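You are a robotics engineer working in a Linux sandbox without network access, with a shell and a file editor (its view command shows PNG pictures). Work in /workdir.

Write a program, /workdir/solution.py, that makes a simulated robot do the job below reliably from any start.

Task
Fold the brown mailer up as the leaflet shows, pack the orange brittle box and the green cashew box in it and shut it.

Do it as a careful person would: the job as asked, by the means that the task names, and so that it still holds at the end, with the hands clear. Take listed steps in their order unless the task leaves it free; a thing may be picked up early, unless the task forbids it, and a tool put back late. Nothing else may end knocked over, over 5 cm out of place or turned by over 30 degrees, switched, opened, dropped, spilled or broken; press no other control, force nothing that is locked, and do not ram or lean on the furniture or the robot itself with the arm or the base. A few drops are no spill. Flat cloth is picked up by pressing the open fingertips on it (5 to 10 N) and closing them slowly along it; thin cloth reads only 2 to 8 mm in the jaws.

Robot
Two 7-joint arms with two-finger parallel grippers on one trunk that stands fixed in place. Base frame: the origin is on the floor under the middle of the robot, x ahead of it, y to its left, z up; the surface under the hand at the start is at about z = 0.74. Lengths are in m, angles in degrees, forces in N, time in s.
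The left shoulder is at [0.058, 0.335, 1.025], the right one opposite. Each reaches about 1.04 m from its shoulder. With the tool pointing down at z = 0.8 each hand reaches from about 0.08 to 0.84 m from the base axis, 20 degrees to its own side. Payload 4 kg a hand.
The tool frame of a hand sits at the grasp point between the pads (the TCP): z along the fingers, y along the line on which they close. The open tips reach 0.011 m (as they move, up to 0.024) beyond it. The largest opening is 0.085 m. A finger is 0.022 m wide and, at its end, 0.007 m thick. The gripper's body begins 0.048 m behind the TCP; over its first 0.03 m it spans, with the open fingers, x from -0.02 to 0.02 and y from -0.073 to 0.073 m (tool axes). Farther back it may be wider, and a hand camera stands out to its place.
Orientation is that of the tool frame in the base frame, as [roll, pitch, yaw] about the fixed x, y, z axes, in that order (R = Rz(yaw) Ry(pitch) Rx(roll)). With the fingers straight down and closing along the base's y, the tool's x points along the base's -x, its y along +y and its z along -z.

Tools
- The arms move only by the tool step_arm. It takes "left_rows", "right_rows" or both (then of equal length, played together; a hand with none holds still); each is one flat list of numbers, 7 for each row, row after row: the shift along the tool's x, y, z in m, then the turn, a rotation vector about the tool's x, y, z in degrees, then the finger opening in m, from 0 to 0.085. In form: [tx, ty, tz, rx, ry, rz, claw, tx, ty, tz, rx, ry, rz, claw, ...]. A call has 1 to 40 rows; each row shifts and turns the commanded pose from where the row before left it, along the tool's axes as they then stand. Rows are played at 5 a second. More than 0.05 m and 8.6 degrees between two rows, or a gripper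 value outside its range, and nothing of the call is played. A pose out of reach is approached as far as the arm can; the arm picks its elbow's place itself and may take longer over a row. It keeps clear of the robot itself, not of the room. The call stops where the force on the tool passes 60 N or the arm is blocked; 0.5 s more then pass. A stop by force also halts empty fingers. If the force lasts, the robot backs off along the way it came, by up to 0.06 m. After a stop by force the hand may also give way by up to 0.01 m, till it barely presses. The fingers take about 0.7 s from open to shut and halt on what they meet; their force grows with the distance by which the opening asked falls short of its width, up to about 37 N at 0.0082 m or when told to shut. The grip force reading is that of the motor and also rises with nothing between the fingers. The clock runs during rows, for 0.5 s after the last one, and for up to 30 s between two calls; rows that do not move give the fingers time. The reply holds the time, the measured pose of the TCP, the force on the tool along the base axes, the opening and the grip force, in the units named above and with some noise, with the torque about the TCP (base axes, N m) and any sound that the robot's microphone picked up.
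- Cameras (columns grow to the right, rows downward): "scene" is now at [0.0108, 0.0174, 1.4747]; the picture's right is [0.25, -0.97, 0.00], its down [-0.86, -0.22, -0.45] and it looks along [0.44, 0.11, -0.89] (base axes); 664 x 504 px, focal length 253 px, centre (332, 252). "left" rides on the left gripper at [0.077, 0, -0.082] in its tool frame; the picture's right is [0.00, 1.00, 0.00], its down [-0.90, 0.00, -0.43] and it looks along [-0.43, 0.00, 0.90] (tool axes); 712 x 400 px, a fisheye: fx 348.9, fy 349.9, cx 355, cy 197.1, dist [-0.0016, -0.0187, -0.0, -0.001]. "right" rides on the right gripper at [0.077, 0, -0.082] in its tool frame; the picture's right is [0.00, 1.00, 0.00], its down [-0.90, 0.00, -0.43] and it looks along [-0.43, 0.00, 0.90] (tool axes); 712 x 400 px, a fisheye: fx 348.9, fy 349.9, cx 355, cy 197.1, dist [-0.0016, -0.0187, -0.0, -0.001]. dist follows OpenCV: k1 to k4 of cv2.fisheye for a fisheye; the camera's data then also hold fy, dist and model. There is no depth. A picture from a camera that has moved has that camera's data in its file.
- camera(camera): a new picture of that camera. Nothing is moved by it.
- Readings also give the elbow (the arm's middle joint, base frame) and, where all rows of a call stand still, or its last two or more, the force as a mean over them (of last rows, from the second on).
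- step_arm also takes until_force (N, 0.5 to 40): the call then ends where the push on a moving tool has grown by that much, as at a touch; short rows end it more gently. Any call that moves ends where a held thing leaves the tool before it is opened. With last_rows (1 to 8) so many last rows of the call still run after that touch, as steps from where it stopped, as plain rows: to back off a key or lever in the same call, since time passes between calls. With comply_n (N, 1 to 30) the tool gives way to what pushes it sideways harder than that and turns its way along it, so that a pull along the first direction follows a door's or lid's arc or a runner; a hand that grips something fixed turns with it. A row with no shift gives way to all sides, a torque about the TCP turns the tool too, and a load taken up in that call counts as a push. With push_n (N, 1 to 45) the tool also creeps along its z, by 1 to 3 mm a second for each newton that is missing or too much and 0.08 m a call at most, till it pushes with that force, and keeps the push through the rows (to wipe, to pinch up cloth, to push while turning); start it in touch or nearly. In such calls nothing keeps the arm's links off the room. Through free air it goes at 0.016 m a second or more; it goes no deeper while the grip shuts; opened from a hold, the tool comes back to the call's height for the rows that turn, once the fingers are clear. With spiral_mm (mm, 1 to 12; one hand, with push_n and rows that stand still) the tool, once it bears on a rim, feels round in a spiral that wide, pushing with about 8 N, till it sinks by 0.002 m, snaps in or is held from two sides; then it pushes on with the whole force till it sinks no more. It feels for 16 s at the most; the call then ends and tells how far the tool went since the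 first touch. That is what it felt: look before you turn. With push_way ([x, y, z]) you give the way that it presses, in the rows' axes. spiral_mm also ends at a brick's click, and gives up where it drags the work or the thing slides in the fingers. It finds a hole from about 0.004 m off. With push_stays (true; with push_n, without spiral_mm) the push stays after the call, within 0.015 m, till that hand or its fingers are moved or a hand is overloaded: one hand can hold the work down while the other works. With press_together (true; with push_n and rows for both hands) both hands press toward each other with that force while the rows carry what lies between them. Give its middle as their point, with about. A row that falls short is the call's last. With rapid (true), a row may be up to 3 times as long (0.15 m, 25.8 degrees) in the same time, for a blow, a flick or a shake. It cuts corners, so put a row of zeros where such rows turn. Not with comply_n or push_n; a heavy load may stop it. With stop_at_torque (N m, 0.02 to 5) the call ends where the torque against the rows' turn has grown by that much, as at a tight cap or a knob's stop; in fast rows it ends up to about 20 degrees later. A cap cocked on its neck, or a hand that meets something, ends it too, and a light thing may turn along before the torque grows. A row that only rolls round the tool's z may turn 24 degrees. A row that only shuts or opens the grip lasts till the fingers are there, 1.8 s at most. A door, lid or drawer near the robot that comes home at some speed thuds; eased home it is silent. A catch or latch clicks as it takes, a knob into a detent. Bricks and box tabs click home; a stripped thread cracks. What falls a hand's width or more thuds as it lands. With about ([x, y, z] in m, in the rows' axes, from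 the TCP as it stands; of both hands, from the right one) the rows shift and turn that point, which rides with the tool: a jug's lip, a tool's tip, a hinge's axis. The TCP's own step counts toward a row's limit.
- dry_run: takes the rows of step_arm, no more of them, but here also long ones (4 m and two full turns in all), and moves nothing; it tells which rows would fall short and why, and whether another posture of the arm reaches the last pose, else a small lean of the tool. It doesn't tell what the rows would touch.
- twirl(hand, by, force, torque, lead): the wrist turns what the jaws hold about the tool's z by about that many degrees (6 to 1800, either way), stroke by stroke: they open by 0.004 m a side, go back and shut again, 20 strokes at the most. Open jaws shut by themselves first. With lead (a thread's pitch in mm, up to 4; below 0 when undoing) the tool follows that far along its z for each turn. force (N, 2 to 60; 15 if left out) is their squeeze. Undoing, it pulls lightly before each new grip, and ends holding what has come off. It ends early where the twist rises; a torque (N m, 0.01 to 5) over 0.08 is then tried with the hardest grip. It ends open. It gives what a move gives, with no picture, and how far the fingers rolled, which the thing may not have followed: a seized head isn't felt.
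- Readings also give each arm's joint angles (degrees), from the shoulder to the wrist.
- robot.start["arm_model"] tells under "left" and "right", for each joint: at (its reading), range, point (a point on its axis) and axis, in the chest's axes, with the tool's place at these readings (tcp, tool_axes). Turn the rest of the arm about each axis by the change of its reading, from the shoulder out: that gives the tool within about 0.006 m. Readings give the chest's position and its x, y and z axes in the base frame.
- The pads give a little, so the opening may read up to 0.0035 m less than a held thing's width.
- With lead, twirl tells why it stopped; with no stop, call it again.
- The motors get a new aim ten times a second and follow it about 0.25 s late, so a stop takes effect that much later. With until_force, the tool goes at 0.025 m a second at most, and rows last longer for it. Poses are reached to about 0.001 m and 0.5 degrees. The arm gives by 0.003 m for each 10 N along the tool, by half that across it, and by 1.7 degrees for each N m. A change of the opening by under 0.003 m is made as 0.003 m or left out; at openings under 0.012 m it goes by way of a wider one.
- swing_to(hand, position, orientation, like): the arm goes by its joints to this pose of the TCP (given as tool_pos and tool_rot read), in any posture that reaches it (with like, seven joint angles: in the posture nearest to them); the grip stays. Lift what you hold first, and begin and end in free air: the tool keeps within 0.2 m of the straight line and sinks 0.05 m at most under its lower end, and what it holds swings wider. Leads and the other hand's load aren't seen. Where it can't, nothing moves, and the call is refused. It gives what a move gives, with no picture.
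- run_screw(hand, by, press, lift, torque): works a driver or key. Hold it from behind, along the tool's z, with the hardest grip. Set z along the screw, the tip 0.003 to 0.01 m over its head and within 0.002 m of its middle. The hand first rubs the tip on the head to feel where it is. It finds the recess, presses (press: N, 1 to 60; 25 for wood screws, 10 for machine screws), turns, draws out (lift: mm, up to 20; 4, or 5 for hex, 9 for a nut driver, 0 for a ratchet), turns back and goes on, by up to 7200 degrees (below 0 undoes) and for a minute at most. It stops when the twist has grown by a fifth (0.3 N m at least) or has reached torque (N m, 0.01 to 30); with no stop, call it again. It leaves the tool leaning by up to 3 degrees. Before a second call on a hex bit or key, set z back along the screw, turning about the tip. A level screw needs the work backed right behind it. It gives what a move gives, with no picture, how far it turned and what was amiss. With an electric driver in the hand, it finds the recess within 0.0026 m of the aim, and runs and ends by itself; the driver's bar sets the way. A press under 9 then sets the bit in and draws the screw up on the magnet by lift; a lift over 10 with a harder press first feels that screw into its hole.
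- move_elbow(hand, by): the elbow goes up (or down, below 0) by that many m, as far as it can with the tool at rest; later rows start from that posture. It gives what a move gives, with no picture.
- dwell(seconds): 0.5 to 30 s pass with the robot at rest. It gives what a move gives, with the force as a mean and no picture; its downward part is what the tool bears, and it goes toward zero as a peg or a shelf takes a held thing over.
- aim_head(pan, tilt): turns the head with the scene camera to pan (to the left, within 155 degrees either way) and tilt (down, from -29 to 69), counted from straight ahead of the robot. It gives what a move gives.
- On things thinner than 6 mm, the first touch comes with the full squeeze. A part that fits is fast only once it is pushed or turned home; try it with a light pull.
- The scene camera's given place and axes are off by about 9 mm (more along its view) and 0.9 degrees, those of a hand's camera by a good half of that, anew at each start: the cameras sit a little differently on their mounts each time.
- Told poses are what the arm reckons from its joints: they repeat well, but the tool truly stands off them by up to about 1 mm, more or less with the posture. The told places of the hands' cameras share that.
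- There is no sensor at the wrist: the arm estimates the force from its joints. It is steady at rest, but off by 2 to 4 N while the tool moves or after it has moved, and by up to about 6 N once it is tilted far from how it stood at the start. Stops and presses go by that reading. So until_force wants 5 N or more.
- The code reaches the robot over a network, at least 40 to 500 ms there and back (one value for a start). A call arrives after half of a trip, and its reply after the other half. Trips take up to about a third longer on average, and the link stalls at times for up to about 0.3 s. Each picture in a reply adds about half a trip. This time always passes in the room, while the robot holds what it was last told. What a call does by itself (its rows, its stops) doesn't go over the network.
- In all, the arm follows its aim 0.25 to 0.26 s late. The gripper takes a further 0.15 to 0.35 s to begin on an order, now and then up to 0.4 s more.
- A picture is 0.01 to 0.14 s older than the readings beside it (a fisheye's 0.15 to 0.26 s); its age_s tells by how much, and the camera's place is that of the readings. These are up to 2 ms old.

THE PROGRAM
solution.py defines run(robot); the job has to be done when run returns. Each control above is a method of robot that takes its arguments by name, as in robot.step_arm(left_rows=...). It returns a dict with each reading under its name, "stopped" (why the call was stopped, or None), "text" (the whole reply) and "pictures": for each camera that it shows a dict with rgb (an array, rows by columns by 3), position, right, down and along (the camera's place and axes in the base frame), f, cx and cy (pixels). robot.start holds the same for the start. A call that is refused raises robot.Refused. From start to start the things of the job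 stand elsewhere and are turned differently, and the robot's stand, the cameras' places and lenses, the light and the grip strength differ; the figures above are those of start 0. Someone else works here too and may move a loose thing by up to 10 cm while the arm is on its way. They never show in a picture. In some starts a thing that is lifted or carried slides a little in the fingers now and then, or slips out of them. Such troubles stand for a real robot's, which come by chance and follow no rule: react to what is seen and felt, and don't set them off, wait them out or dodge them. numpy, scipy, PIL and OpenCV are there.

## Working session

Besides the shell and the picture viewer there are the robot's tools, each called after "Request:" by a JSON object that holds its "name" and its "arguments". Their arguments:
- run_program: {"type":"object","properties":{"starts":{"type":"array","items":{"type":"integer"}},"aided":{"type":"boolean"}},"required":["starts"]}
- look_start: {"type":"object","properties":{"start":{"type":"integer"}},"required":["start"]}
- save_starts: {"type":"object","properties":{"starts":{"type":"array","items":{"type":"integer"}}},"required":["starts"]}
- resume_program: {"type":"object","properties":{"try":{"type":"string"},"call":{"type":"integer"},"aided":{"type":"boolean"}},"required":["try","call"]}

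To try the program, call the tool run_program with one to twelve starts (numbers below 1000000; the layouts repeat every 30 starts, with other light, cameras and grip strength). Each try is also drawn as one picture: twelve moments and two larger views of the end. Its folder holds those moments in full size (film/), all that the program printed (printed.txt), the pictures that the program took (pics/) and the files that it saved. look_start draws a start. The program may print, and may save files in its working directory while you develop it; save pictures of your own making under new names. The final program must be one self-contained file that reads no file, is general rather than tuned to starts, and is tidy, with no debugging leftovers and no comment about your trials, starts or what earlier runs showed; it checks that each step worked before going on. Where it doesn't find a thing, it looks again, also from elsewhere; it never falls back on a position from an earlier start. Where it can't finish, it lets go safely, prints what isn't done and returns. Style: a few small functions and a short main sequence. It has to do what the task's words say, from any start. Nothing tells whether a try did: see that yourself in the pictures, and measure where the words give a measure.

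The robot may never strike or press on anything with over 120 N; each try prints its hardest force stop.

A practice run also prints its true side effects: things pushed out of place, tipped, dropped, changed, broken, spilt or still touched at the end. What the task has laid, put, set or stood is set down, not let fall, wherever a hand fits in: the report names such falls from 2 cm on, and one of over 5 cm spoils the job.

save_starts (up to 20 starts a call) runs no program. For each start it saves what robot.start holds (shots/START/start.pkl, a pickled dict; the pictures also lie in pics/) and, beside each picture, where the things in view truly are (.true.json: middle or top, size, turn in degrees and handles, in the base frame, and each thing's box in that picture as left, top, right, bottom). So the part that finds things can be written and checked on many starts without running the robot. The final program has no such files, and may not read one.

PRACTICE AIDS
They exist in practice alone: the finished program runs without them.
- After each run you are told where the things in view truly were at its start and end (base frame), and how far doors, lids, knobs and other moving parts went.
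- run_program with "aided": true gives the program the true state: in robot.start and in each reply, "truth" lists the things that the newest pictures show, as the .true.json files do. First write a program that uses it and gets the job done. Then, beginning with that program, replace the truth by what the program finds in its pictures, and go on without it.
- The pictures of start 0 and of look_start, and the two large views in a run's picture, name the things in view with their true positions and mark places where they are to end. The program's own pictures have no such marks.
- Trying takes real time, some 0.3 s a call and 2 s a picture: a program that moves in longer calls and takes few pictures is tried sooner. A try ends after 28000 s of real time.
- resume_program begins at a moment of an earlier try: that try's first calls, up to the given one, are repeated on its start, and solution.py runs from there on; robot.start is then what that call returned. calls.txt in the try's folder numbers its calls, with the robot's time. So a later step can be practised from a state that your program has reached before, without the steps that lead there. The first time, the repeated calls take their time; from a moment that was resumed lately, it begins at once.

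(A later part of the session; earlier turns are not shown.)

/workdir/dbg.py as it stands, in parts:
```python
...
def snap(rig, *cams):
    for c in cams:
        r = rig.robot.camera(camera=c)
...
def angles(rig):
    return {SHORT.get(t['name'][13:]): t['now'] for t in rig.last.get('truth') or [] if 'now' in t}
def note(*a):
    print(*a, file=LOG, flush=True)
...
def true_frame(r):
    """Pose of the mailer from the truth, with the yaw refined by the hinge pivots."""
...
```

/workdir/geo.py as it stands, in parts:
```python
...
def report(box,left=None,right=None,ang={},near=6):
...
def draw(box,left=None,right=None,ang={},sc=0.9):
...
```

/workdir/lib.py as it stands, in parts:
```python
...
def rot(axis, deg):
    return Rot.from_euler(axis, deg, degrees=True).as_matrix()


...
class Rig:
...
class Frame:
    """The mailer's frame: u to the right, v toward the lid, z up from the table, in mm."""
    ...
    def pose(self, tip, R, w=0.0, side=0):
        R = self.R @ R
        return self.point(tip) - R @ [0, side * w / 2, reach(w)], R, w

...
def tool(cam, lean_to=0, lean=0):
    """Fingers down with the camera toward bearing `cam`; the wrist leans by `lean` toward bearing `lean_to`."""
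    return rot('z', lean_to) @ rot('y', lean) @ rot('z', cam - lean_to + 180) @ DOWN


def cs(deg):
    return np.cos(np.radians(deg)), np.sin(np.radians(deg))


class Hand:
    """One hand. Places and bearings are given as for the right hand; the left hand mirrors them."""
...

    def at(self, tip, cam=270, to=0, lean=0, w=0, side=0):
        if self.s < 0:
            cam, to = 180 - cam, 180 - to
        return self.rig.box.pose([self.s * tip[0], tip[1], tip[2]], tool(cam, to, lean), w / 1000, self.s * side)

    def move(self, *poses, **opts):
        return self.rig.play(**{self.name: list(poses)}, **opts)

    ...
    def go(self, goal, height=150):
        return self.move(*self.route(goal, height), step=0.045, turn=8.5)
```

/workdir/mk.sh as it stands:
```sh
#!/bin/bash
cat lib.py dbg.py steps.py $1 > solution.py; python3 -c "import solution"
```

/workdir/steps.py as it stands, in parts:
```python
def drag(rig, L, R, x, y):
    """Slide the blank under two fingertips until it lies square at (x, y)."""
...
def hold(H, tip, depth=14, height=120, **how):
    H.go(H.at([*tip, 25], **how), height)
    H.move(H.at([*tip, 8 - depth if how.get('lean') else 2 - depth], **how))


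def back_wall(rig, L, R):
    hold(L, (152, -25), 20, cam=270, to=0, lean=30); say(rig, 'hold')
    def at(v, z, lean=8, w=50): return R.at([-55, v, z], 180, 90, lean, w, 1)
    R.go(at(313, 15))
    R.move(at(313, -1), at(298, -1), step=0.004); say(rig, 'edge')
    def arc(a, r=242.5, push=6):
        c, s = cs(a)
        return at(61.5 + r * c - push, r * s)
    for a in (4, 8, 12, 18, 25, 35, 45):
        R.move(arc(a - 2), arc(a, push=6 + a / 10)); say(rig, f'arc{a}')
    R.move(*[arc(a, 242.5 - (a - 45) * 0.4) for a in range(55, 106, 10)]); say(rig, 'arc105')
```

```bash
cd /workdir
python3 - <<'E'
s=open('steps.py').read()
s=s[:s.index('def back_wall')]
s+='''def raise_wall(rig, A, H, e):
    """A lifts the ear of the back (e = 1) or front (e = -1) wall and then the wall by that ear; H holds the base."""
    hold(H, (-10, 40 * e), 17, cam=270, to=-25 if e > 0 else 0, lean=42); say(rig, 'hold')
    v = 92 * e
    def at(u, z, lean=8, w=50): return A.at([u, v, z], 270, 0, lean, w, -1)
    A.go(at(169, 15))
    A.move(at(169, -1), at(152, -1), step=0.004); say(rig, 'edge')
    def arc(a):
        c, s = cs(a)
        return at(100 + 60 * c - np.interp(a, [0, 30, 60], [8, 8, 0]), 60 * s - np.interp(a, [30, 90], [0, 32]), np.interp(a, [30, 90], [8, 0]), np.interp(a, [30, 90], [50, 30]))
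    A.move(*map(arc, (5, 10, 20, 30))); say(rig, 'ear30')
    A.move(*map(arc, (45, 60, 75, 90))); say(rig, 'ear90')
    def grip(a, w=0):
        c, s = cs(a)
        return A.at([100, e * (61.5 + 31 * c - 27 * s), 1.4 + 31 * s + 27 * c], 270, -90 * e, a * (0.4 if e > 0 else 0.1), w)
    A.move(grip(0, 20), grip(0, 10), grip(0), grip(0)); say(rig, 'pinch')
    for a in (20, 40, 60, 80):
        A.move(grip(a - 10), grip(a)); say(rig, f'wall{a}')
    A.move(grip(60), grip(45), grip(45, 40)); say(rig, 'let go')
    p, R, w = rig.aim[A.name]
    A.move((p + [0, 0, 0.07], R, w)); say(rig, 'up')


def flatten_back(rig, A, H):
    hold(H, (152, -25), 17, 80, cam=270, to=0, lean=30); say(rig, 'hold')
    def at(a):
        c, s = cs(a)
        r = np.interp(a, [90, 130, 178], [239, 200, 70])
        return A.at([-40, 61.5 + r * c + np.interp(a, [80, 110], [16, 12]), 1.4 + r * s - np.interp(a, [80, 130, 170], [22, 0, -1.4])], 270, -90, np.interp(a, [30, 60], [10, 0]))
    A.go(at(25), 230); say(rig, 'behind')
    for a in (60, 90, 120, 150):
        A.move(*map(at, range(a - 25, a + 1, 5))); say(rig, f'B{a}')
    for a in (160, 170, 180):
        A.move(*map(at, range(150, a + 1, 5))); say(rig, f'B{a}')
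        A.move(*map(at, range(a, 60, -5))); say(rig, 'off')
        if a < 180: A.move(*map(at, range(60, 150, 5)))


def flatten_front(rig, A, H):
    hold(H, (152, 25), 17, 80, cam=270, to=0, lean=30); say(rig, 'hold')
    def at(a):
        c, s = cs(a)
        r = np.interp(a, [80, 110], [63, 45])
        return A.at([-40, -61.5 - r * c - np.interp(a, [80, 110], [13, 12]), 1.4 + r * s - np.interp(a, [80, 110, 170], [17, 0, -1.4])], 270, -90, np.interp(a, [100, 170], [0, 10]))
    A.go(at(20), 120); say(rig, 'behind')
    A.move(*map(at, range(20, 91, 10))); say(rig, 'F90')
    for a in (150, 165, 180):
        A.move(*map(at, range(90, a + 1, 5))); say(rig, f'F{a}')
        A.move(*map(at, range(a, 55, -10))); say(rig, 'off')
'''
open('steps.py','w').write(s)
E
cat > e4.py <<'E'

def locate(rig):
    if not any(t['name'] == 'brown mailer' for t in rig.last['truth']): note('no truth')
    rig.box = true_frame(rig.last)
    return rig.box

def run(robot):
    rig = Rig(robot); L, R = Hand(rig, 'left'), Hand(rig, 'right')
    drag(rig, L, R, 0.47, -0.2)
    raise_wall(rig, R, L, 1)
    if angles(rig)['B'] < 15: return
    locate(rig); flatten_back(rig, R, L)
    snap(rig, 'scene')
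    R.go(R.at([220, 0, 280]), 280)
    locate(rig); raise_wall(rig, R, L, -1)
    if angles(rig)['F'] < 15: return
    locate(rig); flatten_front(rig, R, L)
    snap(rig, 'scene')
E
./mk.sh e4.py
cat > chk.py <<'E'
"""Dry check: run step functions against a fake rig and print clearances."""
import sys, types, numpy as np, geo, solution as S
class Fake(S.Rig):
    def __init__(s):
        s.box=S.Frame(0.47,-0.2,-90); s.ang={}
        s.aim={'left':s.box.pose([-200,0,200],S.DOWN),'right':s.box.pose([200,0,200],S.DOWN)}
    def play(s,left=None,right=None,**k):
        if left: s.aim['left']=left[-1]
        if right: s.aim['right']=right[-1]
def make(table,near=8,draw=()):
    rig=Fake(); ims=[]
    def say(rig,tag=''):
        rig.ang.update(table.get(tag,{})); print(tag,geo.report(rig.box,rig.aim['left'],rig.aim['right'],rig.ang,near))
        if tag in draw:
            import cv2; ims.append(geo.draw(rig.box,rig.aim['left'],rig.aim['right'],rig.ang)); cv2.imwrite('m.png',np.vstack(ims))
    S.say=say
    return rig,S.Hand(rig,'left'),S.Hand(rig,'right')
E
python3 - <<'E' 2>&1 | sed -e 's/base\/padP -[0-9.]* base\/folP -[0-9.]*//' -e 's/table\/padP -[0-9.]* table\/folP -[0-9.]*//' | cut -c1-230
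from chk import *
t={'ear30':{'rbe':30},'ear90':{'rbe':90},**{f'wall{a}':{'B':a} for a in (20,40,60,80)},'let go':{'B':42,'rbe':75},'up':{'B':38,'rbe':43},**{f'B{a}':{'B':a,'rbe':43 if a<130 else 0} for a in (60,90,120,150,160,170,180)},'off':{'B':88,'rbe':20}}
rig,L,R=make(t,5)
S.raise_wall(rig,R,L,1); S.flatten_back(rig,R,L)
t.update({'ear30':{'rfe':30},'ear90':{'rfe':90},**{f'wall{a}':{'F':a} for a in (20,40,60,80)},'let go':{'F':42,'rfe':75},'up':{'F':38,'rfe':43},**{f'F{a}':{'F':a,'rfe':43 if a<130 else 0} for a in (90,150,165,180)},'off':{'F':88}})
R.go(R.at([220,0,280]))
S.raise_wall(rig,R,L,-1); S.flatten_front(rig,R,L)
E
```

```text
hold  L: base/padP -1.3 base/folN -1.3  R: | hands 210 (L link, R padP)
edge  L: base/padP -1.3 base/folN -1.3  R: B/padP 3.5 rbe/padN -0.8 rbe/folN -0.7 table/padN -2.0 table/folN 1.0 | hands 83 (L link, R folP)
ear30  L: base/padP -1.3 base/folN -1.3  R: rbe/padN -1.2 rbe/folN -0.2 | hands 81 (L link, R folP)
ear90  L: base/padP -1.3 base/folN -1.3  R: rbe/padN -1.4 rbe/folN 4.7 | hands 57 (L link, R link)
pinch  L: base/padP -1.3 base/folN -1.3  R: rbe/padP -1.3 rbe/folN 5.0 | hands 66 (L link, R link)
wall20  L: base/padP -1.3 base/folN -1.3  R: rbe/padP -1.3 rbe/link 3.6 | hands 51 (L link, R link)
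wall40  L: base/padP -1.3 base/folN -1.3  R: rbe/padP -1.3 rbe/folN 3.2 | hands 39 (L link, R link)
wall60  L: base/padP -1.3 base/folN -1.3  R: rbe/padP -1.3 rbe/folN 3.9 | hands 36 (L link, R link)
wall80  L: base/padP -1.3 base/folN -1.3 B/body 3.9 LID/body 3.3  R: rbe/padP -1.4 | hands 33 (L link, R link)
let go  L: base/padP -1.3 base/folN -1.3  R: rbe/padN 3.2 | hands 35 (L link, R link)
up  L: base/padP -1.3 base/folN -1.3  R: | hands 69 (L link, R folP)
hold  L: lo/padP -1.3 lo/folN -1.1 lt/padP -0.1 lt/folP -1.3 li/folP 0.1  R: | hands 201 (L link, R link)
behind  L: lo/padP -1.3 lo/folN -1.1 lt/padP -0.1 lt/folP -1.3 li/folP 0.1  R: | hands 215 (L body, R cam)
B60  L: lo/padP -1.3 lo/folN -1.1 lt/padP -0.1 lt/folP -1.3 li/folP 0.1  R: T/padP 2.3 T/folP 4.3 | hands 222 (L wrist, R cam)
B90  L: lo/padP -1.3 lo/folN -1.1 lt/padP -0.1 lt/folP -1.3 li/folP 0.1  R: T/padP 2.3 T/folP 4.3 | hands 173 (L link, R padP)
B120  L: lo/padP -1.3 lo/folN -1.1 lt/padP -0.1 lt/folP -1.3 li/folP 0.1  R: T/padP -1.3 T/folP 0.6 | hands 123 (L link, R folP)
B150  L: lw/link 0.3 lo/padP -1.3 lo/folN -1.1 lt/padP -0.1 lt/folP -1.3 li/folP 0.1  R: LID/padP -0.2 LID/folP 3.4 | hands 68 (L link, R link)
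B160  L: lo/padP -1.3 lo/folN -1.1 lt/padP -0.1 lt/folP -1.3 li/folP 0.1  R: LID/padP 0.0 LID/folP 3.5 | hands 48 (L link, R link)
off  L: lo/padP -1.3 lo/folN -1.1 lt/padP -0.1 lt/folP -1.3 li/folP 0.1  R: | hands 218 (L wrist, R cam)
B170  L: lo/padP -1.3 lo/folN -1.1 lt/padP -0.1 lt/folP -1.3 li/folP 0.1  R: LID/padP 0.3 LID/folP 3.6 | hands 38 (L link, R link)
off  L: lo/padP -1.3 lo/folN -1.1 lt/padP -0.1 lt/folP -1.3 li/folP 0.1  R: | hands 218 (L wrist, R cam)
B180  L: lo/padP -1.3 lo/folN -1.1 lt/padP -0.1 lt/folP -1.3 li/folP 0.1  R: base/padP 0.1 base/folP 3.1 B/padP 0.1 B/folP 3.1 LID/padP 0.1 LID/folP 3.1 table/padP 2.8 | hands 37 (L link, R link)
off  L: lo/padP -1.3 lo/folN -1.1 lt/padP -0.1 lt/folP -1.3 li/folP 0.1  R: | hands 218 (L wrist, R cam)
hold  L: base/padN -1.3 base/folP -1.2  R: | hands 281 (L link, R folP)
edge  L: base/padN -1.3 base/folP -1.2  R: F/padP 3.5 rfe/padN -0.8 rfe/folN -0.7 table/padN -2.0 table/folN 1.0 | hands 77 (L link, R link)
ear30  L: base/padN -1.3 base/folP -1.2  R: rfe/padN -1.2 rfe/folN -0.2 | hands 73 (L link, R link)
ear90  L: base/padN -1.3 base/folP -1.2  R: rfe/padN -1.4 rfe/folN 4.7 | hands 36 (L link, R link)
pinch  L: base/padN -1.3 base/folP -1.2  R: rfe/padP -1.3 rfe/folP 5.0 | hands 48 (L link, R link)
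wall20  L: base/padN -1.3 base/folP -1.2  R: rfe/padP -1.3 rfe/folP 3.1 | hands 46 (L link, R link)
wall40  L: base/padN -1.3 base/folP -1.2  R: rfe/padP -1.3 rfe/folP 3.9 | hands 47 (L link, R link)
wall60  L: base/padN -1.3 base/folP -1.2  R: rfe/padP -1.3 | hands 47 (L link, R link)
wall80  L: base/padN -1.3 base/folP -1.2 F/body 0.8  R: rfe/padP -1.3 | hands 44 (L link, R link)
let go  L: base/padN -1.3 base/folP -1.2  R: rfe/padN 3.2 | hands 43 (L link, R link)
up  L: base/padN -1.3 base/folP -1.2  R: | hands 72 (L link, R folP)
hold  L: lo/padP -1.3 lo/folN -1.1 lt/padP -0.1 lt/folP -1.3 li/folP 0.1  R: | hands 206 (L link, R link)
behind  L: lo/padP -1.3 lo/folN -1.1 lt/padP -0.1 lt/folP -1.3 li/folP 0.1  R: F/link 4.8 | hands 102 (L cam, R link)
F90  L: lo/padP -1.3 lo/folN -1.1 lt/padP -0.1 lt/folP -1.3 li/folP 0.1  R: F/padP 0.3 F/folP 2.3 | hands 88 (L link, R link)
F150  L: lo/padP -1.3 lo/folN -1.1 lt/padP -0.1 lt/folP -1.3 li/folP 0.1  R: F/padP 1.2 F/folP 4.8 | hands 59 (L link, R link)
off  L: lo/padP -1.3 lo/folN -1.1 lt/padP -0.1 lt/folP -1.3 li/folP 0.1  R: | hands 98 (L cam, R link)
F165  L: lo/padP -1.3 lo/folN -1.1 lt/padP -0.1 lt/folP -1.3 li/folP 0.1  R: F/padN 1.9 | hands 56 (L link, R link)
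off  L: lo/padP -1.3 lo/folN -1.1 lt/padP -0.1 lt/folP -1.3 li/folP 0.1  R: | hands 98 (L cam, R link)
F180  L: lo/padP -1.3 lo/folN -1.1 lt/padP -0.1 lt/folP -1.3 li/folP 0.1  R: base/padP -1.3 base/folP 1.5 F/padP -1.3 F/folP 1.5 table/padP 0.9 table/folP 4.2 | hands 56 (L link, R link)
off  L: lo/padP -1.3 lo/folN -1.1 lt/padP -0.1 lt/folP -1.3 li/folP 0.1  R: | hands 98 (L cam, R link)
```

```bash
cd /workdir && python3 - <<'E'
s=open('steps.py').read()
s=s.replace("hold(H, (-10, 40 * e), 17, cam=270, to=-25 if e > 0 else 0, lean=42)","hold(H, (-10, 32 * e), 17, cam=270, to=-20 if e > 0 else 5, lean=42)")
s=s.replace("hold(H, (152, -25), 17, 80, cam=270, to=0, lean=30)","hold(H, (152, -20), 17, 80, cam=270, to=0, lean=40)")
open('steps.py','w').write(s)
E
./mk.sh e4.py
```

```text
(no output)
```

Request:
{"name": "run_program", "arguments": {"starts": [2], "aided": true}}

```text
start 2: the program ran to its end; ended at 35 s after 19 calls; force stops 0; side effects: order box is still touched; picture: runs/023_start2/film.png
truly, at the start (base frame, m): brown mailer middle [0.482, -0.13, 0.741], turned -85.0 degrees; orange brittle box middle [0.53, 0.176, 0.749], turned -7.0 degrees; brown mailer inside top [0.486, -0.13, 0.743], turned -85.0 degrees; green cashew box middle [0.421, 0.306, 0.75], turned -1.0 degrees; brown mailer right outer wall middle [0.494, -0.264, 0.741], turned to 0.0 degrees (shut 90.0, open 0.0); brown mailer right wall top middle [0.497, -0.299, 0.741], turned to 0.0 degrees (shut 90.0, open 0.0); brown mailer right front ear middle [0.402, -0.265, 0.741], turned to -0.0 degrees (shut 90.0, open 0.0); brown mailer right back ear middle [0.585, -0.248, 0.741], turned to 0.0 degrees (shut 90.0, open 0.0); brown mailer right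 inner wall middle [0.5, -0.333, 0.741], turned to 0.0 degrees (shut 90.0, open 0.0); brown mailer front wall middle [0.389, -0.139, 0.741], turned to 0.0 degrees (shut 90.0, open 0.0); brown mailer back wall middle [0.574, -0.121, 0.741], turned to -0.0 degrees (shut 90.0, open 0.0); leaflet middle [0.728, 0.278, 0.873], turned -92.0 degrees; brown mailer right lid wing middle [0.677, -0.228, 0.741], turned to 0.0 degrees (shut 90.0, open 0.0); brown mailer left inner wall middle [0.463, 0.073, 0.741], turned to 0.0 degrees (shut 90.0, open 0.0); brown mailer lid middle [0.665, -0.113, 0.741], turned to -0.0 degrees (shut 90.0, open 0.0); brown mailer left wall top middle [0.466, 0.039, 0.741], turned to 0.0 degrees (shut 90.0, open 0.0)
truly, at the end (base frame, m): brown mailer middle [0.474, -0.195, 0.741], turned -87.0 degrees; orange brittle box middle [0.53, 0.176, 0.749], turned -7.0 degrees; brown mailer inside top [0.478, -0.195, 0.743], turned -87.0 degrees; green cashew box middle [0.421, 0.306, 0.75], turned -1.0 degrees; brown mailer back wall middle [0.566, -0.191, 0.747], turned to 10.0 degrees (shut 90.0, open 0.0); brown mailer right back ear middle [0.567, -0.308, 0.768], turned to 50.5 degrees (shut 90.0, open 0.0); brown mailer front wall middle [0.381, -0.199, 0.742], turned to 0.2 degrees (shut 90.0, open 0.0); brown mailer left outer wall middle [0.467, -0.06, 0.742], turned to 0.3 degrees (shut 90.0, open 0.0); brown mailer left back ear middle [0.559, -0.063, 0.747], turned to 0.4 degrees (shut 90.0, open 0.0); brown mailer right outer wall middle [0.48, -0.33, 0.742], turned to 0.4 degrees (shut 90.0, open 0.0); brown mailer lid middle [0.656, -0.186, 0.763], turned to -0.4 degrees (shut 90.0, open 0.0); brown mailer right wall top middle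 [0.482, -0.365, 0.742], turned to 0.8 degrees (shut 90.0, open 0.0); brown mailer left wall top middle [0.466, -0.025, 0.742], turned to 0.5 degrees (shut 90.0, open 0.0); brown mailer right lid wing middle [0.663, -0.302, 0.763], turned to 0.6 degrees (shut 90.0, open 0.0); brown mailer left front ear middle [0.376, -0.072, 0.742], turned to 0.1 degrees (shut 90.0, open 0.0); brown mailer right inner wall middle [0.483, -0.399, 0.743], turned to -0.0 degrees (shut 90.0, open 0.0)
truly, parts that move: brown mailer right outer wall turns from 90 (shut) to 0 (open) degrees: 0 at the start, 0 to 0.4 on the way, 0.4 at the end; brown mailer right wall top turns from 90 (shut) to 0 (open) degrees: 0 at the start, 0 to 1 on the way, 0.8 at the end; brown mailer right front ear turns from 90 (shut) to 0 (open) degrees: -0 at the start, -0 to 0.1 on the way, 0.1 at the end; brown mailer right back ear turns from 90 (shut) to 0 (open) degrees: 0 at the start, 0 to 90.5 on the way, 50.5 at the end; brown mailer right inner wall turns from 90 (shut) to 0 (open) degrees: 0 at the start, 0 to 0 on the way, -0 at the end; brown mailer front wall turns from 90 (shut) to 0 (open) degrees: 0 at the start, 0 to 0.2 on the way, 0.2 at the end; brown mailer back wall turns from 90 (shut) to 0 (open) degrees: -0 at the start, -0 to 36.4 on the way, 10 at the end; brown mailer right lid wing turns from 90 (shut) to 0 (open) degrees: 0 at the start, 0 to 0.7 on the way, 0.6 at the end
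```

```bash
cd /workdir && ./lg 1 400
```

```text
[dragged] L-135,1,3 f-5,1,9 R132,2,3 f-5,2,10 | M-18,5,1 y2 
[dragged] L-135,2,3 f-5,3,9 R132,3,3 f-5,4,9 | M-6,2,1 y1 rt=1
[hold] L13,33,7 f-6,-2,23 R141,-5,60 f-0,-0,0 | M3,2,1 y-0 
[edge] L13,34,7 f-5,-2,23 R134,92,4 w51 f9,0,3 | M3,2,1 y-0 
[ear30] L13,34,7 f-5,-2,23 R124,92,36 w51 f6,2,3 | M3,2,1 y-0 rbe=34
[ear90] L12,34,7 f-5,0,21 R96,95,55 w33 f15,-7,47 !!right off 28 q[-18.3, 50.2, -43.4, 89.8, 42.1, 57.7, 141.4] | M1,2,1 y2 rbe=75
[pinch] L12,34,7 f-5,1,21 R105,95,57 f10,-10,52 !!right off 29 q[-21.1, 50.1, -44.8, 90.1, 41.5, 57.1, 144.4] | M1,2,2 y2 rbe=83
[wall20] L12,34,7 f-6,0,21 R100,95,59 f3,11,32 !!right off 25 q[-22.0, 44.2, -42.5, 102.1, 48.1, 42.0, 135.7] | M1,2,1 y2 rbe=87
[wall40] L12,34,7 f-5,0,21 R97,80,64 f1,7,33 | M1,2,1 y2 B=14 rbe=90
[wall60] L12,34,7 f-5,0,21 R98,62,63 f0,1,32 | M1,2,1 y2 B=26 rbe=90
[wall80] L12,34,7 f-5,0,21 R98,47,59 f-0,-5,39 | M1,2,1 y2 B=36 rbe=90
[let go] L13,34,7 f-6,-0,22 R107,68,52 w41 f9,1,15 | M1,2,1 y2 B=19 rbe=57
[up] L13,34,7 f-6,-0,22 R100,65,112 w40 f-1,0,-2 | M1,2,1 y2 B=10 rbe=50
```

```bash
cd /workdir
python3 - <<'E'
s=open('steps.py').read()
a=s.index("    def arc(a):\n        c, s = cs(a)\n        return at(100 + 60")
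b=s.index("    def grip(a")
s=s[:a]+'''    def arc(a):
        c, s = cs(a)
        return at(100 + 60 * c - 8, 60 * s - 0.5)
    A.move(*map(arc, (5, 10, 20, 30, 40, 50, 58))); say(rig, 'ear58')
    A.move(at(150, 50), at(170, 40), at(170, 12)); say(rig, 'off')
    def arc(a):
        c, s = cs(a)
        return at(101.4 + 60 * c, min(60 * s - 12, 30), np.interp(a, [30, 90], [8, 0]), np.interp(a, [30, 90], [50, 30]))
    A.move(*map(arc, (25, 35, 45, 60, 75, 90))); say(rig, 'ear90')
'''+s[b:]
open('steps.py','w').write(s)
E
./mk.sh e4.py
```

```text
(no output)
```

Request:
{"name": "run_program", "arguments": {"starts": [2], "aided": true}}

```text
start 2: the program ran to its end; ended at 37 s after 20 calls; force stops 0; side effects: order box is still touched; picture: runs/024_start2/film.png
truly, at the start (base frame, m): brown mailer middle [0.482, -0.13, 0.741], turned -85.0 degrees; orange brittle box middle [0.53, 0.176, 0.749], turned -7.0 degrees; brown mailer inside top [0.486, -0.13, 0.743], turned -85.0 degrees; green cashew box middle [0.421, 0.306, 0.75], turned -1.0 degrees; brown mailer right outer wall middle [0.494, -0.264, 0.741], turned to 0.0 degrees (shut 90.0, open 0.0); brown mailer right wall top middle [0.497, -0.299, 0.741], turned to 0.0 degrees (shut 90.0, open 0.0); brown mailer right front ear middle [0.402, -0.265, 0.741], turned to -0.0 degrees (shut 90.0, open 0.0); brown mailer right back ear middle [0.585, -0.248, 0.741], turned to 0.0 degrees (shut 90.0, open 0.0); brown mailer right inner wall middle [0.5, -0.333, 0.741], turned to 0.0 degrees (shut 90.0, open 0.0); brown mailer front wall middle [0.389, -0.139, 0.741], turned to 0.0 degrees (shut 90.0, open 0.0); brown mailer back wall middle [0.574, -0.121, 0.741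], turned to -0.0 degrees (shut 90.0, open 0.0); leaflet middle [0.728, 0.278, 0.873], turned -92.0 degrees; brown mailer right lid wing middle [0.677, -0.228, 0.741], turned to 0.0 degrees (shut 90.0, open 0.0); brown mailer left inner wall middle [0.463, 0.073, 0.741], turned to 0.0 degrees (shut 90.0, open 0.0); brown mailer lid middle [0.665, -0.113, 0.741], turned to -0.0 degrees (shut 90.0, open 0.0); brown mailer left wall top middle [0.466, 0.039, 0.741], turned to 0.0 degrees (shut 90.0, open 0.0)
truly, at the end (base frame, m): brown mailer middle [0.467, -0.196, 0.741], turned -92.0 degrees; orange brittle box middle [0.53, 0.176, 0.749], turned -7.0 degrees; brown mailer inside top [0.471, -0.196, 0.743], turned -92.0 degrees; green cashew box middle [0.421, 0.306, 0.75], turned -1.0 degrees; brown mailer back wall middle [0.56, -0.199, 0.749], turned to 13.5 degrees (shut 90.0, open 0.0); brown mailer right back ear middle [0.55, -0.316, 0.769], turned to 50.0 degrees (shut 90.0, open 0.0); brown mailer front wall middle [0.375, -0.193, 0.742], turned to 0.2 degrees (shut 90.0, open 0.0); brown mailer left outer wall middle [0.472, -0.061, 0.742], turned to 0.7 degrees (shut 90.0, open 0.0); brown mailer left back ear middle [0.562, -0.072, 0.749], turned to 0.1 degrees (shut 90.0, open 0.0); brown mailer right outer wall middle [0.463, -0.331, 0.741], turned to 0.0 degrees (shut 90.0, open 0.0); brown mailer lid middle [0.649, -0.202, 0.769], turned to -0.7 degrees (shut 90.0, open 0.0); brown mailer right lid wing middle [0.646, -0.317, 0.77], turned to 0.0 degrees (shut 90.0, open 0.0); brown mailer right wall top middle [0.462, -0.366, 0.742], turned to 0.8 degrees (shut 90.0, open 0.0); brown mailer left wall top middle [0.473, -0.026, 0.742], turned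 to 0.6 degrees (shut 90.0, open 0.0); brown mailer left front ear middle [0.38, -0.066, 0.742], turned to 0.7 degrees (shut 90.0, open 0.0); brown mailer right front ear middle [0.372, -0.321, 0.742], turned to 0.0 degrees (shut 90.0, open 0.0)
truly, parts that move: brown mailer right outer wall turns from 90 (shut) to 0 (open) degrees: 0 at the start, 0 to 0.1 on the way, 0 at the end; brown mailer right wall top turns from 90 (shut) to 0 (open) degrees: 0 at the start, 0 to 1 on the way, 0.8 at the end; brown mailer right front ear turns from 90 (shut) to 0 (open) degrees: -0 at the start, -0 to -0 on the way, 0 at the end; brown mailer right back ear turns from 90 (shut) to 0 (open) degrees: 0 at the start, 0 to 93.9 on the way, 50 at the end; brown mailer right inner wall turns from 90 (shut) to 0 (open) degrees: 0 at the start, 0 to 0 on the way, -0 at the end; brown mailer front wall turns from 90 (shut) to 0 (open) degrees: 0 at the start, 0 to 0.2 on the way, 0.2 at the end; brown mailer back wall turns from 90 (shut) to 0 (open) degrees: -0 at the start, -0 to 38.7 on the way, 13.5 at the end; brown mailer right lid wing turns from 90 (shut) to 0 (open) degrees: 0 at the start, 0 to 0 on the way, 0 at the end
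```

```bash
cd /workdir && ./lg 1 400
```

```text
[dragged] L-135,1,3 f-5,1,9 R132,2,3 f-5,2,10 | M-18,5,1 y2 
[dragged] L-135,2,3 f-5,3,9 R132,3,3 f-5,4,9 | M-6,2,1 y1 rt=1
[hold] L13,33,7 f-6,-2,23 R141,-5,60 f-0,-0,0 | M3,2,1 y-0 
[edge] L13,34,7 f-5,-2,23 R134,92,4 w51 f9,0,3 | M3,2,1 y-0 
[ear58] L13,34,7 f-5,-1,23 R101,92,56 w51 f2,-1,4 | M3,2,1 y-0 rbe=66
[off] L13,34,7 f-5,-2,24 R144,92,16 w50 f-1,-0,-1 | M3,2,1 y-0 rbe=30
[ear90] L13,34,7 f-4,-1,22 R87,92,30 w31 f2,0,-0 | M3,2,1 y-0 rbe=94
[pinch] L13,34,7 f-5,-2,23 R103,93,28 w3 f3,1,-0 | M3,2,1 y-0 rbe=90
[wall20] L15,32,7 f-6,-3,24 R105,84,33 w3 f5,7,-12 | M4,-0,2 y-1 B=9 rbe=91
[wall40] L16,29,9 f-5,-6,25 R107,73,39 w3 f7,10,-12 | M4,-3,3 y-2 tilt1 B=17 rbe=90
[wall60] L16,26,8 f-5,-10,26 R108,60,40 w4 f8,12,-11 | M4,-6,2 y-4 B=28 rbe=90
[wall80] L16,27,7 f-4,-9,24 R107,51,42 w4 f10,13,-2 | M3,-7,1 y-4 B=39 rbe=89
[let go] L15,30,7 f-4,-5,23 R100,64,43 w40 f0,0,-1 | M2,-5,1 y-3 B=14 rbe=77
[up] L15,30,7 f-4,-5,24 R100,65,112 w40 f-0,1,-2 | M2,-5,1 y-3 B=14 rbe=50
```

```bash
cd /workdir
python3 - <<'E'
s=open('lib.py').read()
s=s.replace("def at(self, tip, cam=270, to=0, lean=0, w=0, side=0):","def at(self, tip, cam=270, to=0, lean=0, w=0, side=0, spin=0):")
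s=s.replace("tool(cam, to, lean), w / 1000","rot('x', spin) @ tool(cam, to, lean), w / 1000")
open('lib.py','w').write(s)
s=open('steps.py').read()
s=s[:s.index('def raise_wall')]
s+='''def raise_wall(rig, A, H, e):
    """A lifts the ear of the back (e = 1) or front (e = -1) wall and then the wall by that ear; H holds the base."""
    hold(H, (20, 32 * e), 22, cam=270, to=-15 if e > 0 else 5, lean=42); say(rig, 'hold')
    cam = 180 - 90 * e
    def at(u, z, lean=8, w=50): return A.at([u, 92 * e, z], cam, 0, lean, w, e)
    A.go(at(169, 15))
    A.move(at(169, -1), at(152, -1), step=0.004); say(rig, 'edge')
    A.move(*[at(92 + 60 * cs(a)[0], 60 * cs(a)[1] - 0.5) for a in (5, 10, 20, 30, 40, 50, 58)]); say(rig, 'ear58')
    A.move(at(150, 50), at(175, 42, 20), at(175, 10, 45), at(128, 10, 45)); say(rig, 'under')
    def grip(a, w=0, out=0):
        tip = rot('x', e * a) @ [119 + out, 30 * e, 19 + out] + [0, 61.5 * e, 1.4]
        return A.at(tip, cam, 0, 45, w, spin=e * a)
    A.move(grip(0, 24), grip(0, 12), grip(0), grip(0), grip(0)); say(rig, 'pinch')
    for a in (20, 40, 65):
        A.move(grip(a - 10), grip(a)); say(rig, f'wall{a}')
    A.move(grip(50), grip(40), grip(30), grip(30, 30), grip(30, 30), grip(30, 30, 35)); say(rig, 'let go')


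def flatten_back(rig, A, H):
    hold(H, (152, -20), 17, 80, cam=270, to=0, lean=40); say(rig, 'hold')
    def at(a, u=40):
        r = np.interp(a, [90, 130, 178], [205, 190, 70])
        back = np.interp(a, [20, 90, 120, 170], [25, 16, 12, 6])
        tip = rot('x', a) @ [np.interp(a, [70, 150], [u, -30]), r, -back] + [0, 61.5, 1.4]
        return A.at(tip, 90, 0, np.interp(a, [70, 150], [45, 20]))
    A.go(at(20, 180), 130); A.move(at(20)); say(rig, 'behind')
    for a in (60, 90, 120, 150):
        A.move(*map(at, range(a - 30, a + 1, 5))); say(rig, f'B{a}')
    for a in (160, 170, 180):
        A.move(*map(at, range(150, a + 1, 5))); say(rig, f'B{a}')
        A.move(*map(at, range(a, 60, -5))); say(rig, 'off')
        if a < 180: A.move(*map(at, range(60, 150, 5)))


def flatten_front(rig, A, H):
    hold(H, (152, 25), 17, 80, cam=270, to=0, lean=30); say(rig, 'hold')
    def at(a):
        c, s = cs(a)
        r = np.interp(a, [80, 110], [63, 45])
        return A.at([-40, -61.5 - r * c - np.interp(a, [80, 110], [13, 12]), 1.4 + r * s - np.interp(a, [20, 80, 110, 170], [12, 17, 0, -1.4])], 270, -90, np.interp(a, [100, 170], [0, 10]))
    A.go(A.at([-40, -145, 10]), 120); say(rig, 'behind')
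    A.move(*map(at, range(20, 91, 10))); say(rig, 'F90')
    for a in (150, 165, 180):
        A.move(*map(at, range(90, a + 1, 5))); say(rig, f'F{a}')
        A.move(*map(at, range(a, 55, -10))); say(rig, 'off')
'''
open('steps.py','w').write(s)
E
./mk.sh e4.py
cat > flt <<'E'
#!/bin/bash
sed -E -e 's/ (base|table|lo|lt|li)\/(pad|fol)[PN] (-[0-9.]*|0\.[0-9])//g' | cut -c1-200
E
chmod +x flt
python3 - <<'E' 2>&1 | ./flt
from chk import *
t={'ear58':{'rbe':62},'under':{'rbe':32},'pinch':{'rbe':45},**{f'wall{a}':{'B':a} for a in (20,40,65)},'let go':{'B':28,'rbe':33},**{f'B{a}':{'B':a,'rbe':33 if a<130 else 0} for a in (60,90,120,150,160,170,180)},'off':{'B':88,'rbe':20}}
rig,L,R=make(t,8)
S.raise_wall(rig,R,L,1); S.flatten_back(rig,R,L)
t.update({'ear58':{'rfe':62},'under':{'rfe':32},'pinch':{'rfe':45},**{f'wall{a}':{'F':a} for a in (20,40,65)},'let go':{'F':28,'rfe':33}})
R.go(R.at([220,0,280]))
S.raise_wall(rig,R,L,-1)
E
```

```text
hold  L: lo/link 0.0 R: | hands 243 (L link, R padP)
edge  L: lo/link 0.0 R: B/padN 3.5 B/folN 7.2 rbe/padP -0.8 rbe/folP -0.7 table/folP 1.0 | hands 113 (L link, R link)
ear58  L: lo/link 0.0 R: rbe/padP -1.0 rbe/folP 2.2 | hands 94 (L link, R folN)
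under  L: lo/link 0.0 R: rbe/padP -0.9 rbe/folP 5.7 table/padP 5.1 table/folP 5.4 | hands 122 (L folN, R padN)
pinch  L: lo/link 0.0 R: rbe/padP -1.3 rbe/folP 4.9 | hands 138 (L folN, R padN)
wall20  L: lo/link 0.0 R: rbe/padP -1.3 rbe/folP 4.9 | hands 137 (L folN, R padN)
wall40  L: lo/link 0.0 R: rbe/padP -1.3 rbe/folP 4.9 | hands 135 (L folN, R padN)
wall65  L: lo/link 0.0 R: rbe/padP -1.3 rbe/folP 4.9 ri/body 5.9 | hands 133 (L folN, R padN)
let go  L: lo/link 0.0 R: | hands 166 (L link, R padN)
hold  L: li/padP 1.6 R: | hands 298 (L folN, R padN)
behind  L: li/padP 1.6 R: T/folN -1.3 | hands 319 (L body, R padN)
B60  L: li/padP 1.6 R: T/padP -1.3 T/folN -1.3 | hands 273 (L link, R padN)
B90  L: li/padP 1.6 R: T/padN 3.6 T/link 0.3 | hands 222 (L link, R padN)
B120  L: li/padP 1.6 R: T/padP -0.6 T/folP 2.2 | hands 170 (L link, R padN)
B150  L: li/padP 1.6 R: LID/padP -0.5 LID/folP 3.0 | hands 120 (L link, R folN)
B160  L: li/padP 1.6 R: LID/padP -0.1 LID/folP 3.2 | hands 110 (L link, R link)
off  L: li/padP 1.6 R: | hands 267 (L link, R padN)
B170  L: li/padP 1.6 R: LID/padP 0.4 LID/folP 3.6 | hands 102 (L link, R link)
off  L: li/padP 1.6 R: | hands 267 (L link, R padN)
B180  L: li/padP 1.6 R: base/padP 2.3 base/folP 5.1 B/padP 2.3 B/folP 5.1 LID/padP 2.3 LID/folP 5.1 table/padP 5.0 table/folP 7.8 | hands 99 (L link, R link)
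off  L: li/padP 1.6 R: | hands 267 (L link, R padN)
hold  L: lo/link 0.5 R: | hands 307 (L link, R folP)
edge  L: lo/link 0.5 R: F/padP 3.5 F/folP 7.2 rfe/padN -0.8 rfe/folN -0.7 table/folN 1.0 | hands 110 (L link, R link)
ear58  L: lo/link 0.5 R: rfe/padN -1.0 rfe/folN 2.2 | hands 90 (L link, R folP)
under  L: lo/link 0.5 R: rfe/padN -0.9 rfe/folN 5.7 table/padN 5.1 table/folN 5.4 | hands 121 (L folN, R padP)
pinch  L: lo/link 0.5 R: rfe/padP -1.3 rfe/folN 4.9 | hands 138 (L folN, R padP)
wall20  L: lo/link 0.5 R: rfe/padP -1.3 rfe/folN 4.9 | hands 137 (L folN, R padP)
wall40  L: lo/link 0.5 R: rfe/padP -1.3 rfe/folN 4.9 | hands 135 (L folN, R padP)
wall65  L: F/cam 6.4 lfe/cam 7.2 lo/link 0.5 R: rfe/padP -1.3 rfe/folN 4.9 ri/body 5.9 | hands 133 (L folN, R padP)
let go  L: lo/link 0.5 R: | hands 167 (L link, R padP)
```

```bash
cd /workdir && sed -i 's/A.go(at(20, 180), 130); A.move(at(20))/A.go(at(15, 170), 130); A.move(at(15))/; s/for a in (20, 40, 65):/for a in (20, 40, 62):/' steps.py && ./mk.sh e4.py
```

```text
(no output)
```

Request:
{"name": "run_program", "arguments": {"starts": [2], "aided": true}}

```text
start 2: the program ran to its end; ended at 148 s after 57 calls; force stops 0; side effects: order box left side is still touched; picture: runs/025_start2/film.png
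truly, at the start (base frame, m): brown mailer middle [0.482, -0.13, 0.741], turned -85.0 degrees; orange brittle box middle [0.53, 0.176, 0.749], turned -7.0 degrees; brown mailer inside top [0.486, -0.13, 0.743], turned -85.0 degrees; green cashew box middle [0.421, 0.306, 0.75], turned -1.0 degrees; brown mailer right outer wall middle [0.494, -0.264, 0.741], turned to 0.0 degrees (shut 90.0, open 0.0); brown mailer right wall top middle [0.497, -0.299, 0.741], turned to 0.0 degrees (shut 90.0, open 0.0); brown mailer right front ear middle [0.402, -0.265, 0.741], turned to -0.0 degrees (shut 90.0, open 0.0); brown mailer right back ear middle [0.585, -0.248, 0.741], turned to 0.0 degrees (shut 90.0, open 0.0); brown mailer right inner wall middle [0.5, -0.333, 0.741], turned to 0.0 degrees (shut 90.0, open 0.0); brown mailer front wall middle [0.389, -0.139, 0.741], turned to 0.0 degrees (shut 90.0, open 0.0); brown mailer back wall middle [0.574, -0.121, 0.741], turned to -0.0 degrees (shut 90.0, open 0.0); leaflet middle [0.728, 0.278, 0.873], turned -92.0 degrees; brown mailer right lid wing middle [0.677, -0.228, 0.741], turned to 0.0 degrees (shut 90.0, open 0.0); brown mailer left inner wall middle [0.463, 0.073, 0.741], turned to 0.0 degrees (shut 90.0, open 0.0); brown mailer lid middle [0.665, -0.113, 0.741], turned to -0.0 degrees (shut 90.0, open 0.0); brown mailer left wall top middle [0.466, 0.039, 0.741], turned to 0.0 degrees (shut 90.0, open 0.0)
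truly, at the end (base frame, m): brown mailer middle [0.595, -0.191, 0.742], turned -62.0 degrees; orange brittle box middle [0.53, 0.176, 0.749], turned -7.0 degrees; brown mailer inside top [0.599, -0.189, 0.743], turned -62.0 degrees; green cashew box middle [0.421, 0.306, 0.75], turned -1.0 degrees; brown mailer left wall top middle [0.516, -0.04, 0.741], turned to 1.2 degrees (shut 90.0, open 0.0); brown mailer left outer wall middle [0.533, -0.071, 0.741], turned to -0.1 degrees (shut 90.0, open 0.0); brown mailer left inner wall middle [0.5, -0.01, 0.742], turned to -0.1 degrees (shut 90.0, open 0.0); brown mailer left back ear middle [0.602, -0.043, 0.769], turned to -7.5 degrees (shut 90.0, open 0.0); brown mailer left front ear middle [0.468, -0.114, 0.768], turned to 3.6 degrees (shut 90.0, open 0.0); brown mailer left lid wing middle [0.599, -0.058, 0.86], turned to 1.2 degrees (shut 90.0, open 0.0); brown mailer front wall middle [0.525, -0.227, 0.767], turned to 56.0 degrees (shut 90.0, open 0.0); brown mailer back wall middle [0.658, -0.157, 0.772], turned to 72.3 degrees (shut 90.0, open 0.0); brown mailer lid middle [0.653, -0.16, 0.859], turned to 32.7 degrees (shut 90.0, open 0.0); brown mailer right front ear middle [0.594, -0.331, 0.775], turned to 31.6 degrees (shut 90.0, open 0.0); brown mailer tuck flap middle [0.639, -0.168, 0.945], turned to -13.4 degrees (shut 90.0, open 0.0); brown mailer right outer wall middle [0.658, -0.31, 0.742], turned to -0.0 degrees (shut 90.0, open 0.0)
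truly, parts that move: brown mailer right outer wall turns from 90 (shut) to 0 (open) degrees: 0 at the start, -5.9 to 0.2 on the way, -0 at the end; brown mailer right wall top turns from 90 (shut) to 0 (open) degrees: 0 at the start, 0 to 1 on the way, 0.8 at the end; brown mailer right front ear turns from 90 (shut) to 0 (open) degrees: -0 at the start, -0 to 70.8 on the way, 31.6 at the end; brown mailer right back ear turns from 90 (shut) to 0 (open) degrees: 0 at the start, 0 to 64.5 on the way, 10.3 at the end; brown mailer right inner wall turns from 90 (shut) to 0 (open) degrees: 0 at the start, 0 to 1 on the way, 0.9 at the end; brown mailer front wall turns from 90 (shut) to 0 (open) degrees: 0 at the start, 0 to 102.1 on the way, 56 at the end; brown mailer back wall turns from 90 (shut) to 0 (open) degrees: -0 at the start, -0 to 136 on the way, 72.3 at the end; brown mailer right lid wing turns from 90 (shut) to 0 (open) degrees: 0 at the start, 0 to 0.1 on the way, 0.1 at the end
```

```bash
cd /workdir && ./lg 1 400
```

```text
[dragged] L-135,0,3 f-5,1,10 R132,3,3 f-5,1,11 | M-20,4,1 y3 
[dragged] L-135,1,3 f-5,0,12 R132,3,3 f-3,3,8 | M-7,2,1 y1 
[hold] L-16,34,7 f-7,-3,31 R141,-5,60 f-0,0,-1 | M3,2,1 y0 
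[edge] L-16,34,7 f-7,-2,31 R135,92,4 w51 f9,1,2 | M3,2,1 y0 
[ear58] L-16,34,7 f-7,-2,31 R103,92,56 w50 f3,-0,5 | M3,2,1 y0 rbe=64
[under] L-16,34,7 f-7,-2,31 R112,92,28 w50 f-1,1,-1 | M3,2,1 y0 rbe=34
[pinch] L-16,34,7 f-7,-2,31 R121,91,19 w3 f2,-0,-2 | M3,2,1 y0 rbe=45
[wall20] L-16,34,7 f-6,-2,31 R120,84,28 w3 f-0,3,-8 | M4,3,1 y0 B=20 rbe=46
[wall40] L-16,34,7 f-6,-2,31 R120,74,33 w3 f-1,3,-8 | M4,3,1 y0 B=40 rbe=45
[wall62] L-16,34,7 f-6,-2,31 R120,61,36 w3 f-0,3,-8 | M4,2,1 y0 B=62 rbe=46
[let go] L-15,34,7 f-5,-2,30 R154,60,62 w30 f-0,-1,-3 | M4,2,1 y0 B=24 rbe=30
[hold] L-150,-20,5 f-7,-2,31 R149,59,62 w30 f-1,1,-4 | M-0,-1,2 y0 lt=1 rbe=30
[behind] L-151,-21,5 f-7,-2,31 R44,267,31 f4,3,-1 | M-4,10,14 y4 tilt7 B=17 LID=-1 lbe=6 lfe=7 lo=7 lt=2 rbe=29
[B60] L-151,-20,5 f-7,-2,32 R40,181,167 f0,0,-3 | M-4,11,14 y4 tilt6 B=56 LID=8 lbe=-1 lfe=4 lo=4 lt=3 rbe=29
[B90] L-151,-20,5 f-7,-2,32 R26,78,209 f6,3,5 | M-5,10,24 y4 tilt10 B=90 LID=5 T=-12 lbe=-8 lfe=6 lo=7 lt=5 rbe=29
[B120] L-151,-20,5 f-8,-2,32 R-4,-26,175 f-1,2,-1 | M-4,13,6 y5 tilt3 B=120 LID=8 T=-12 lbe=-7 lfe=3 lo=2 lt=3 lw=-1 rbe=18
[B150] L-151,-20,5 f-7,-2,32 R-31,-57,78 f0,1,2 | M-4,13,4 y5 tilt1 B=132 LID=33 T=-12 lbe=-7 lfe=3 lo=1 lt=3 lw=-1
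[B160] L-151,-20,5 f-7,-2,32 R-31,-45,46 f-1,-0,3 | M-4,13,2 y5 B=136 LID=45 T=-12 lbe=-7 lfe=3 lt=3 lw=-1
[off] L-150,-20,5 f-7,-2,32 R39,165,178 f-1,0,-2 | M-4,13,2 y5 B=72 LID=20 T=-12 lbe=-7 lfe=3 lt=3 lw=-1 rbe=12
[B170] L-150,-18,5 f-4,0,30 R-30,-31,29 f2,-11,17 | M-4,18,1 y6 B=136 LID=64 T=-20 lbe=-7 lfe=3 lt=2 lw=-1
[off] L-149,-19,5 f-4,0,30 R40,164,178 f-0,0,-2 | M-4,18,2 y6 B=78 LID=32 T=-14 lbe=-7 lfe=3 lt=2 lw=-1 rbe=11
[B180] L-149,-14,5 f-2,7,26 R-31,-15,27 f4,-20,49 | M-9,39,1 y12 B=135 LID=66 T=-21 lbe=-7 lfe=3 lt=2 lw=-1
[off] L-149,-14,5 f-3,6,28 R39,165,179 f-1,1,-1 | M-9,39,2 y12 B=81 LID=35 T=-13 lbe=-8 lfe=3 lt=2 lw=-1 rbe=10
[hold] L-17,-32,6 f-11,-2,33 R215,-88,279 f0,0,0 | M19,18,1 y-4 B=72 LID=33 lbe=-8 lfe=3 lo=2 lt=1 lw=1 rbe=10
[edge] L-17,-31,6 f-11,-2,33 R141,-93,4 w53 f20,-1,3 | M19,18,1 y-5 B=72 LID=33 lbe=-8 lfe=3 lo=2 lt=1 ri=1
[ear58] L-17,-31,6 f-10,-2,32 R102,-91,58 w51 f4,1,10 | M19,18,1 y-5 B=72 LID=33 lbe=-8 lfe=3 lo=2 lt=1 rfe=71 ri=1
[under] L-17,-31,6 f-9,-2,32 R110,-93,27 w50 f0,2,-1 | M19,18,1 y-5 B=72 LID=33 lbe=-8 lfe=3 lo=2 lt=1 rfe=38 ri=1
[pinch] L-17,-31,6 f-10,-2,32 R122,-92,15 w4 f2,3,-3 | M19,19,1 y-5 B=72 LID=33 lbe=-8 lfe=3 lo=2 lt=1 rbe=10 rfe=46 ri=1
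[wall20] L-16,-30,6 f-9,-1,31 R123,-84,27 w3 f6,-3,-2 | M19,19,1 y-4 B=72 F=17 LID=33 lbe=-8 lfe=3 lo=2 lt=1 rbe=10 rfe=47 ri=1
[wall40] L-16,-30,6 f-9,-0,32 R124,-74,36 w3 f8,-4,6 | M19,19,1 y-4 B=72 F=36 lbe=-8 lfe=3 lo=2 lt=1 rbe=10 rfe=48 ri=1
[wall62] L-16,-29,6 f-7,2,31 R124,-65,41 w3 f9,-5,12 <right hand out of reach, approached as far as the arm can: row 4 (row 4: joint 6 at its end (1 is at the shoulder); short by 0.003 m and 5.0 degrees)> | M18,19,1 y-4 B=72 F=51 lbe=-8 lfe=3 lo=2 lt=1 rbe=10 rfe=49 ri=1
[let go] L-16,-29,6 f-7,1,31 R154,-67,61 w30 f-2,0,-1 | M19,19,1 y-4 B=72 F=20 lbe=-8 lfe=3 lo=2 lt=1 rbe=10 rfe=33
[hold] L-151,26,4 f-3,-3,23 R141,-76,61 w30 f-1,1,0 | M0,0,2 y0 lbe=-8 lfe=3 lt=1 lw=1 rbe=10 rfe=33
[behind] L-151,26,4 f-3,-3,23 R-41,-144,1 f-1,1,1 | M0,0,2 y0 B=72 F=20 LID=33 T=-13 lbe=-8 lfe=3 lt=1 lw=1 rfe=33
[F90] L-149,27,4 f-2,-0,22 R-39,-80,46 f-1,-5,0 | M1,6,2 y1 B=72 F=80 LID=33 T=-13 lbe=-8 lfe=3 lt=1 lw=1 rfe=33
[F150] L-150,33,4 f-2,6,20 R-37,-40,30 f3,-8,4 | M2,36,4 y10 tilt1 B=72 F=102 LID=33 T=-13 lbe=-8 lfe=3 lo=1 lt=1 lw=1 rfe=32 ro=-6
[off] L-150,33,4 f-1,5,20 R-39,-109,35 f0,1,-1 | M2,36,2 y10 B=72 F=54 LID=33 T=-13 lbe=-8 lfe=3 lt=1 lw=1 rfe=32 ro=-1
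[F165] L-150,33,4 f-1,6,19 R-37,-34,20 f3,-11,8 | M0,47,4 y14 tilt1 B=72 F=102 LID=33 T=-13 lbe=-8 lfe=3 lo=1 lt=1 lw=1 rfe=32 ro=-5
[off] L-149,33,4 f-1,6,19 R-39,-104,38 f-1,1,-1 | M0,49,2 y14 B=72 F=56 LID=33 T=-13 lbe=-8 lfe=4 lt=1 lw=1 rfe=32 ro=-1
[F180] L-150,33,4 f-1,5,19 R-36,-31,7 f4,-8,3 | M-2,59,1 y18 B=72 F=87 LID=33 T=-13 lbe=-8 lfe=4 lt=1 lw=1 rfe=32
[off] L-150,33,4 f-1,6,19 R-39,-108,35 f-1,1,-0 | M-2,60,2 y19 B=72 F=56 LID=33 T=-13 lbe=-8 lfe=4 lt=1 lw=1 rfe=32
```

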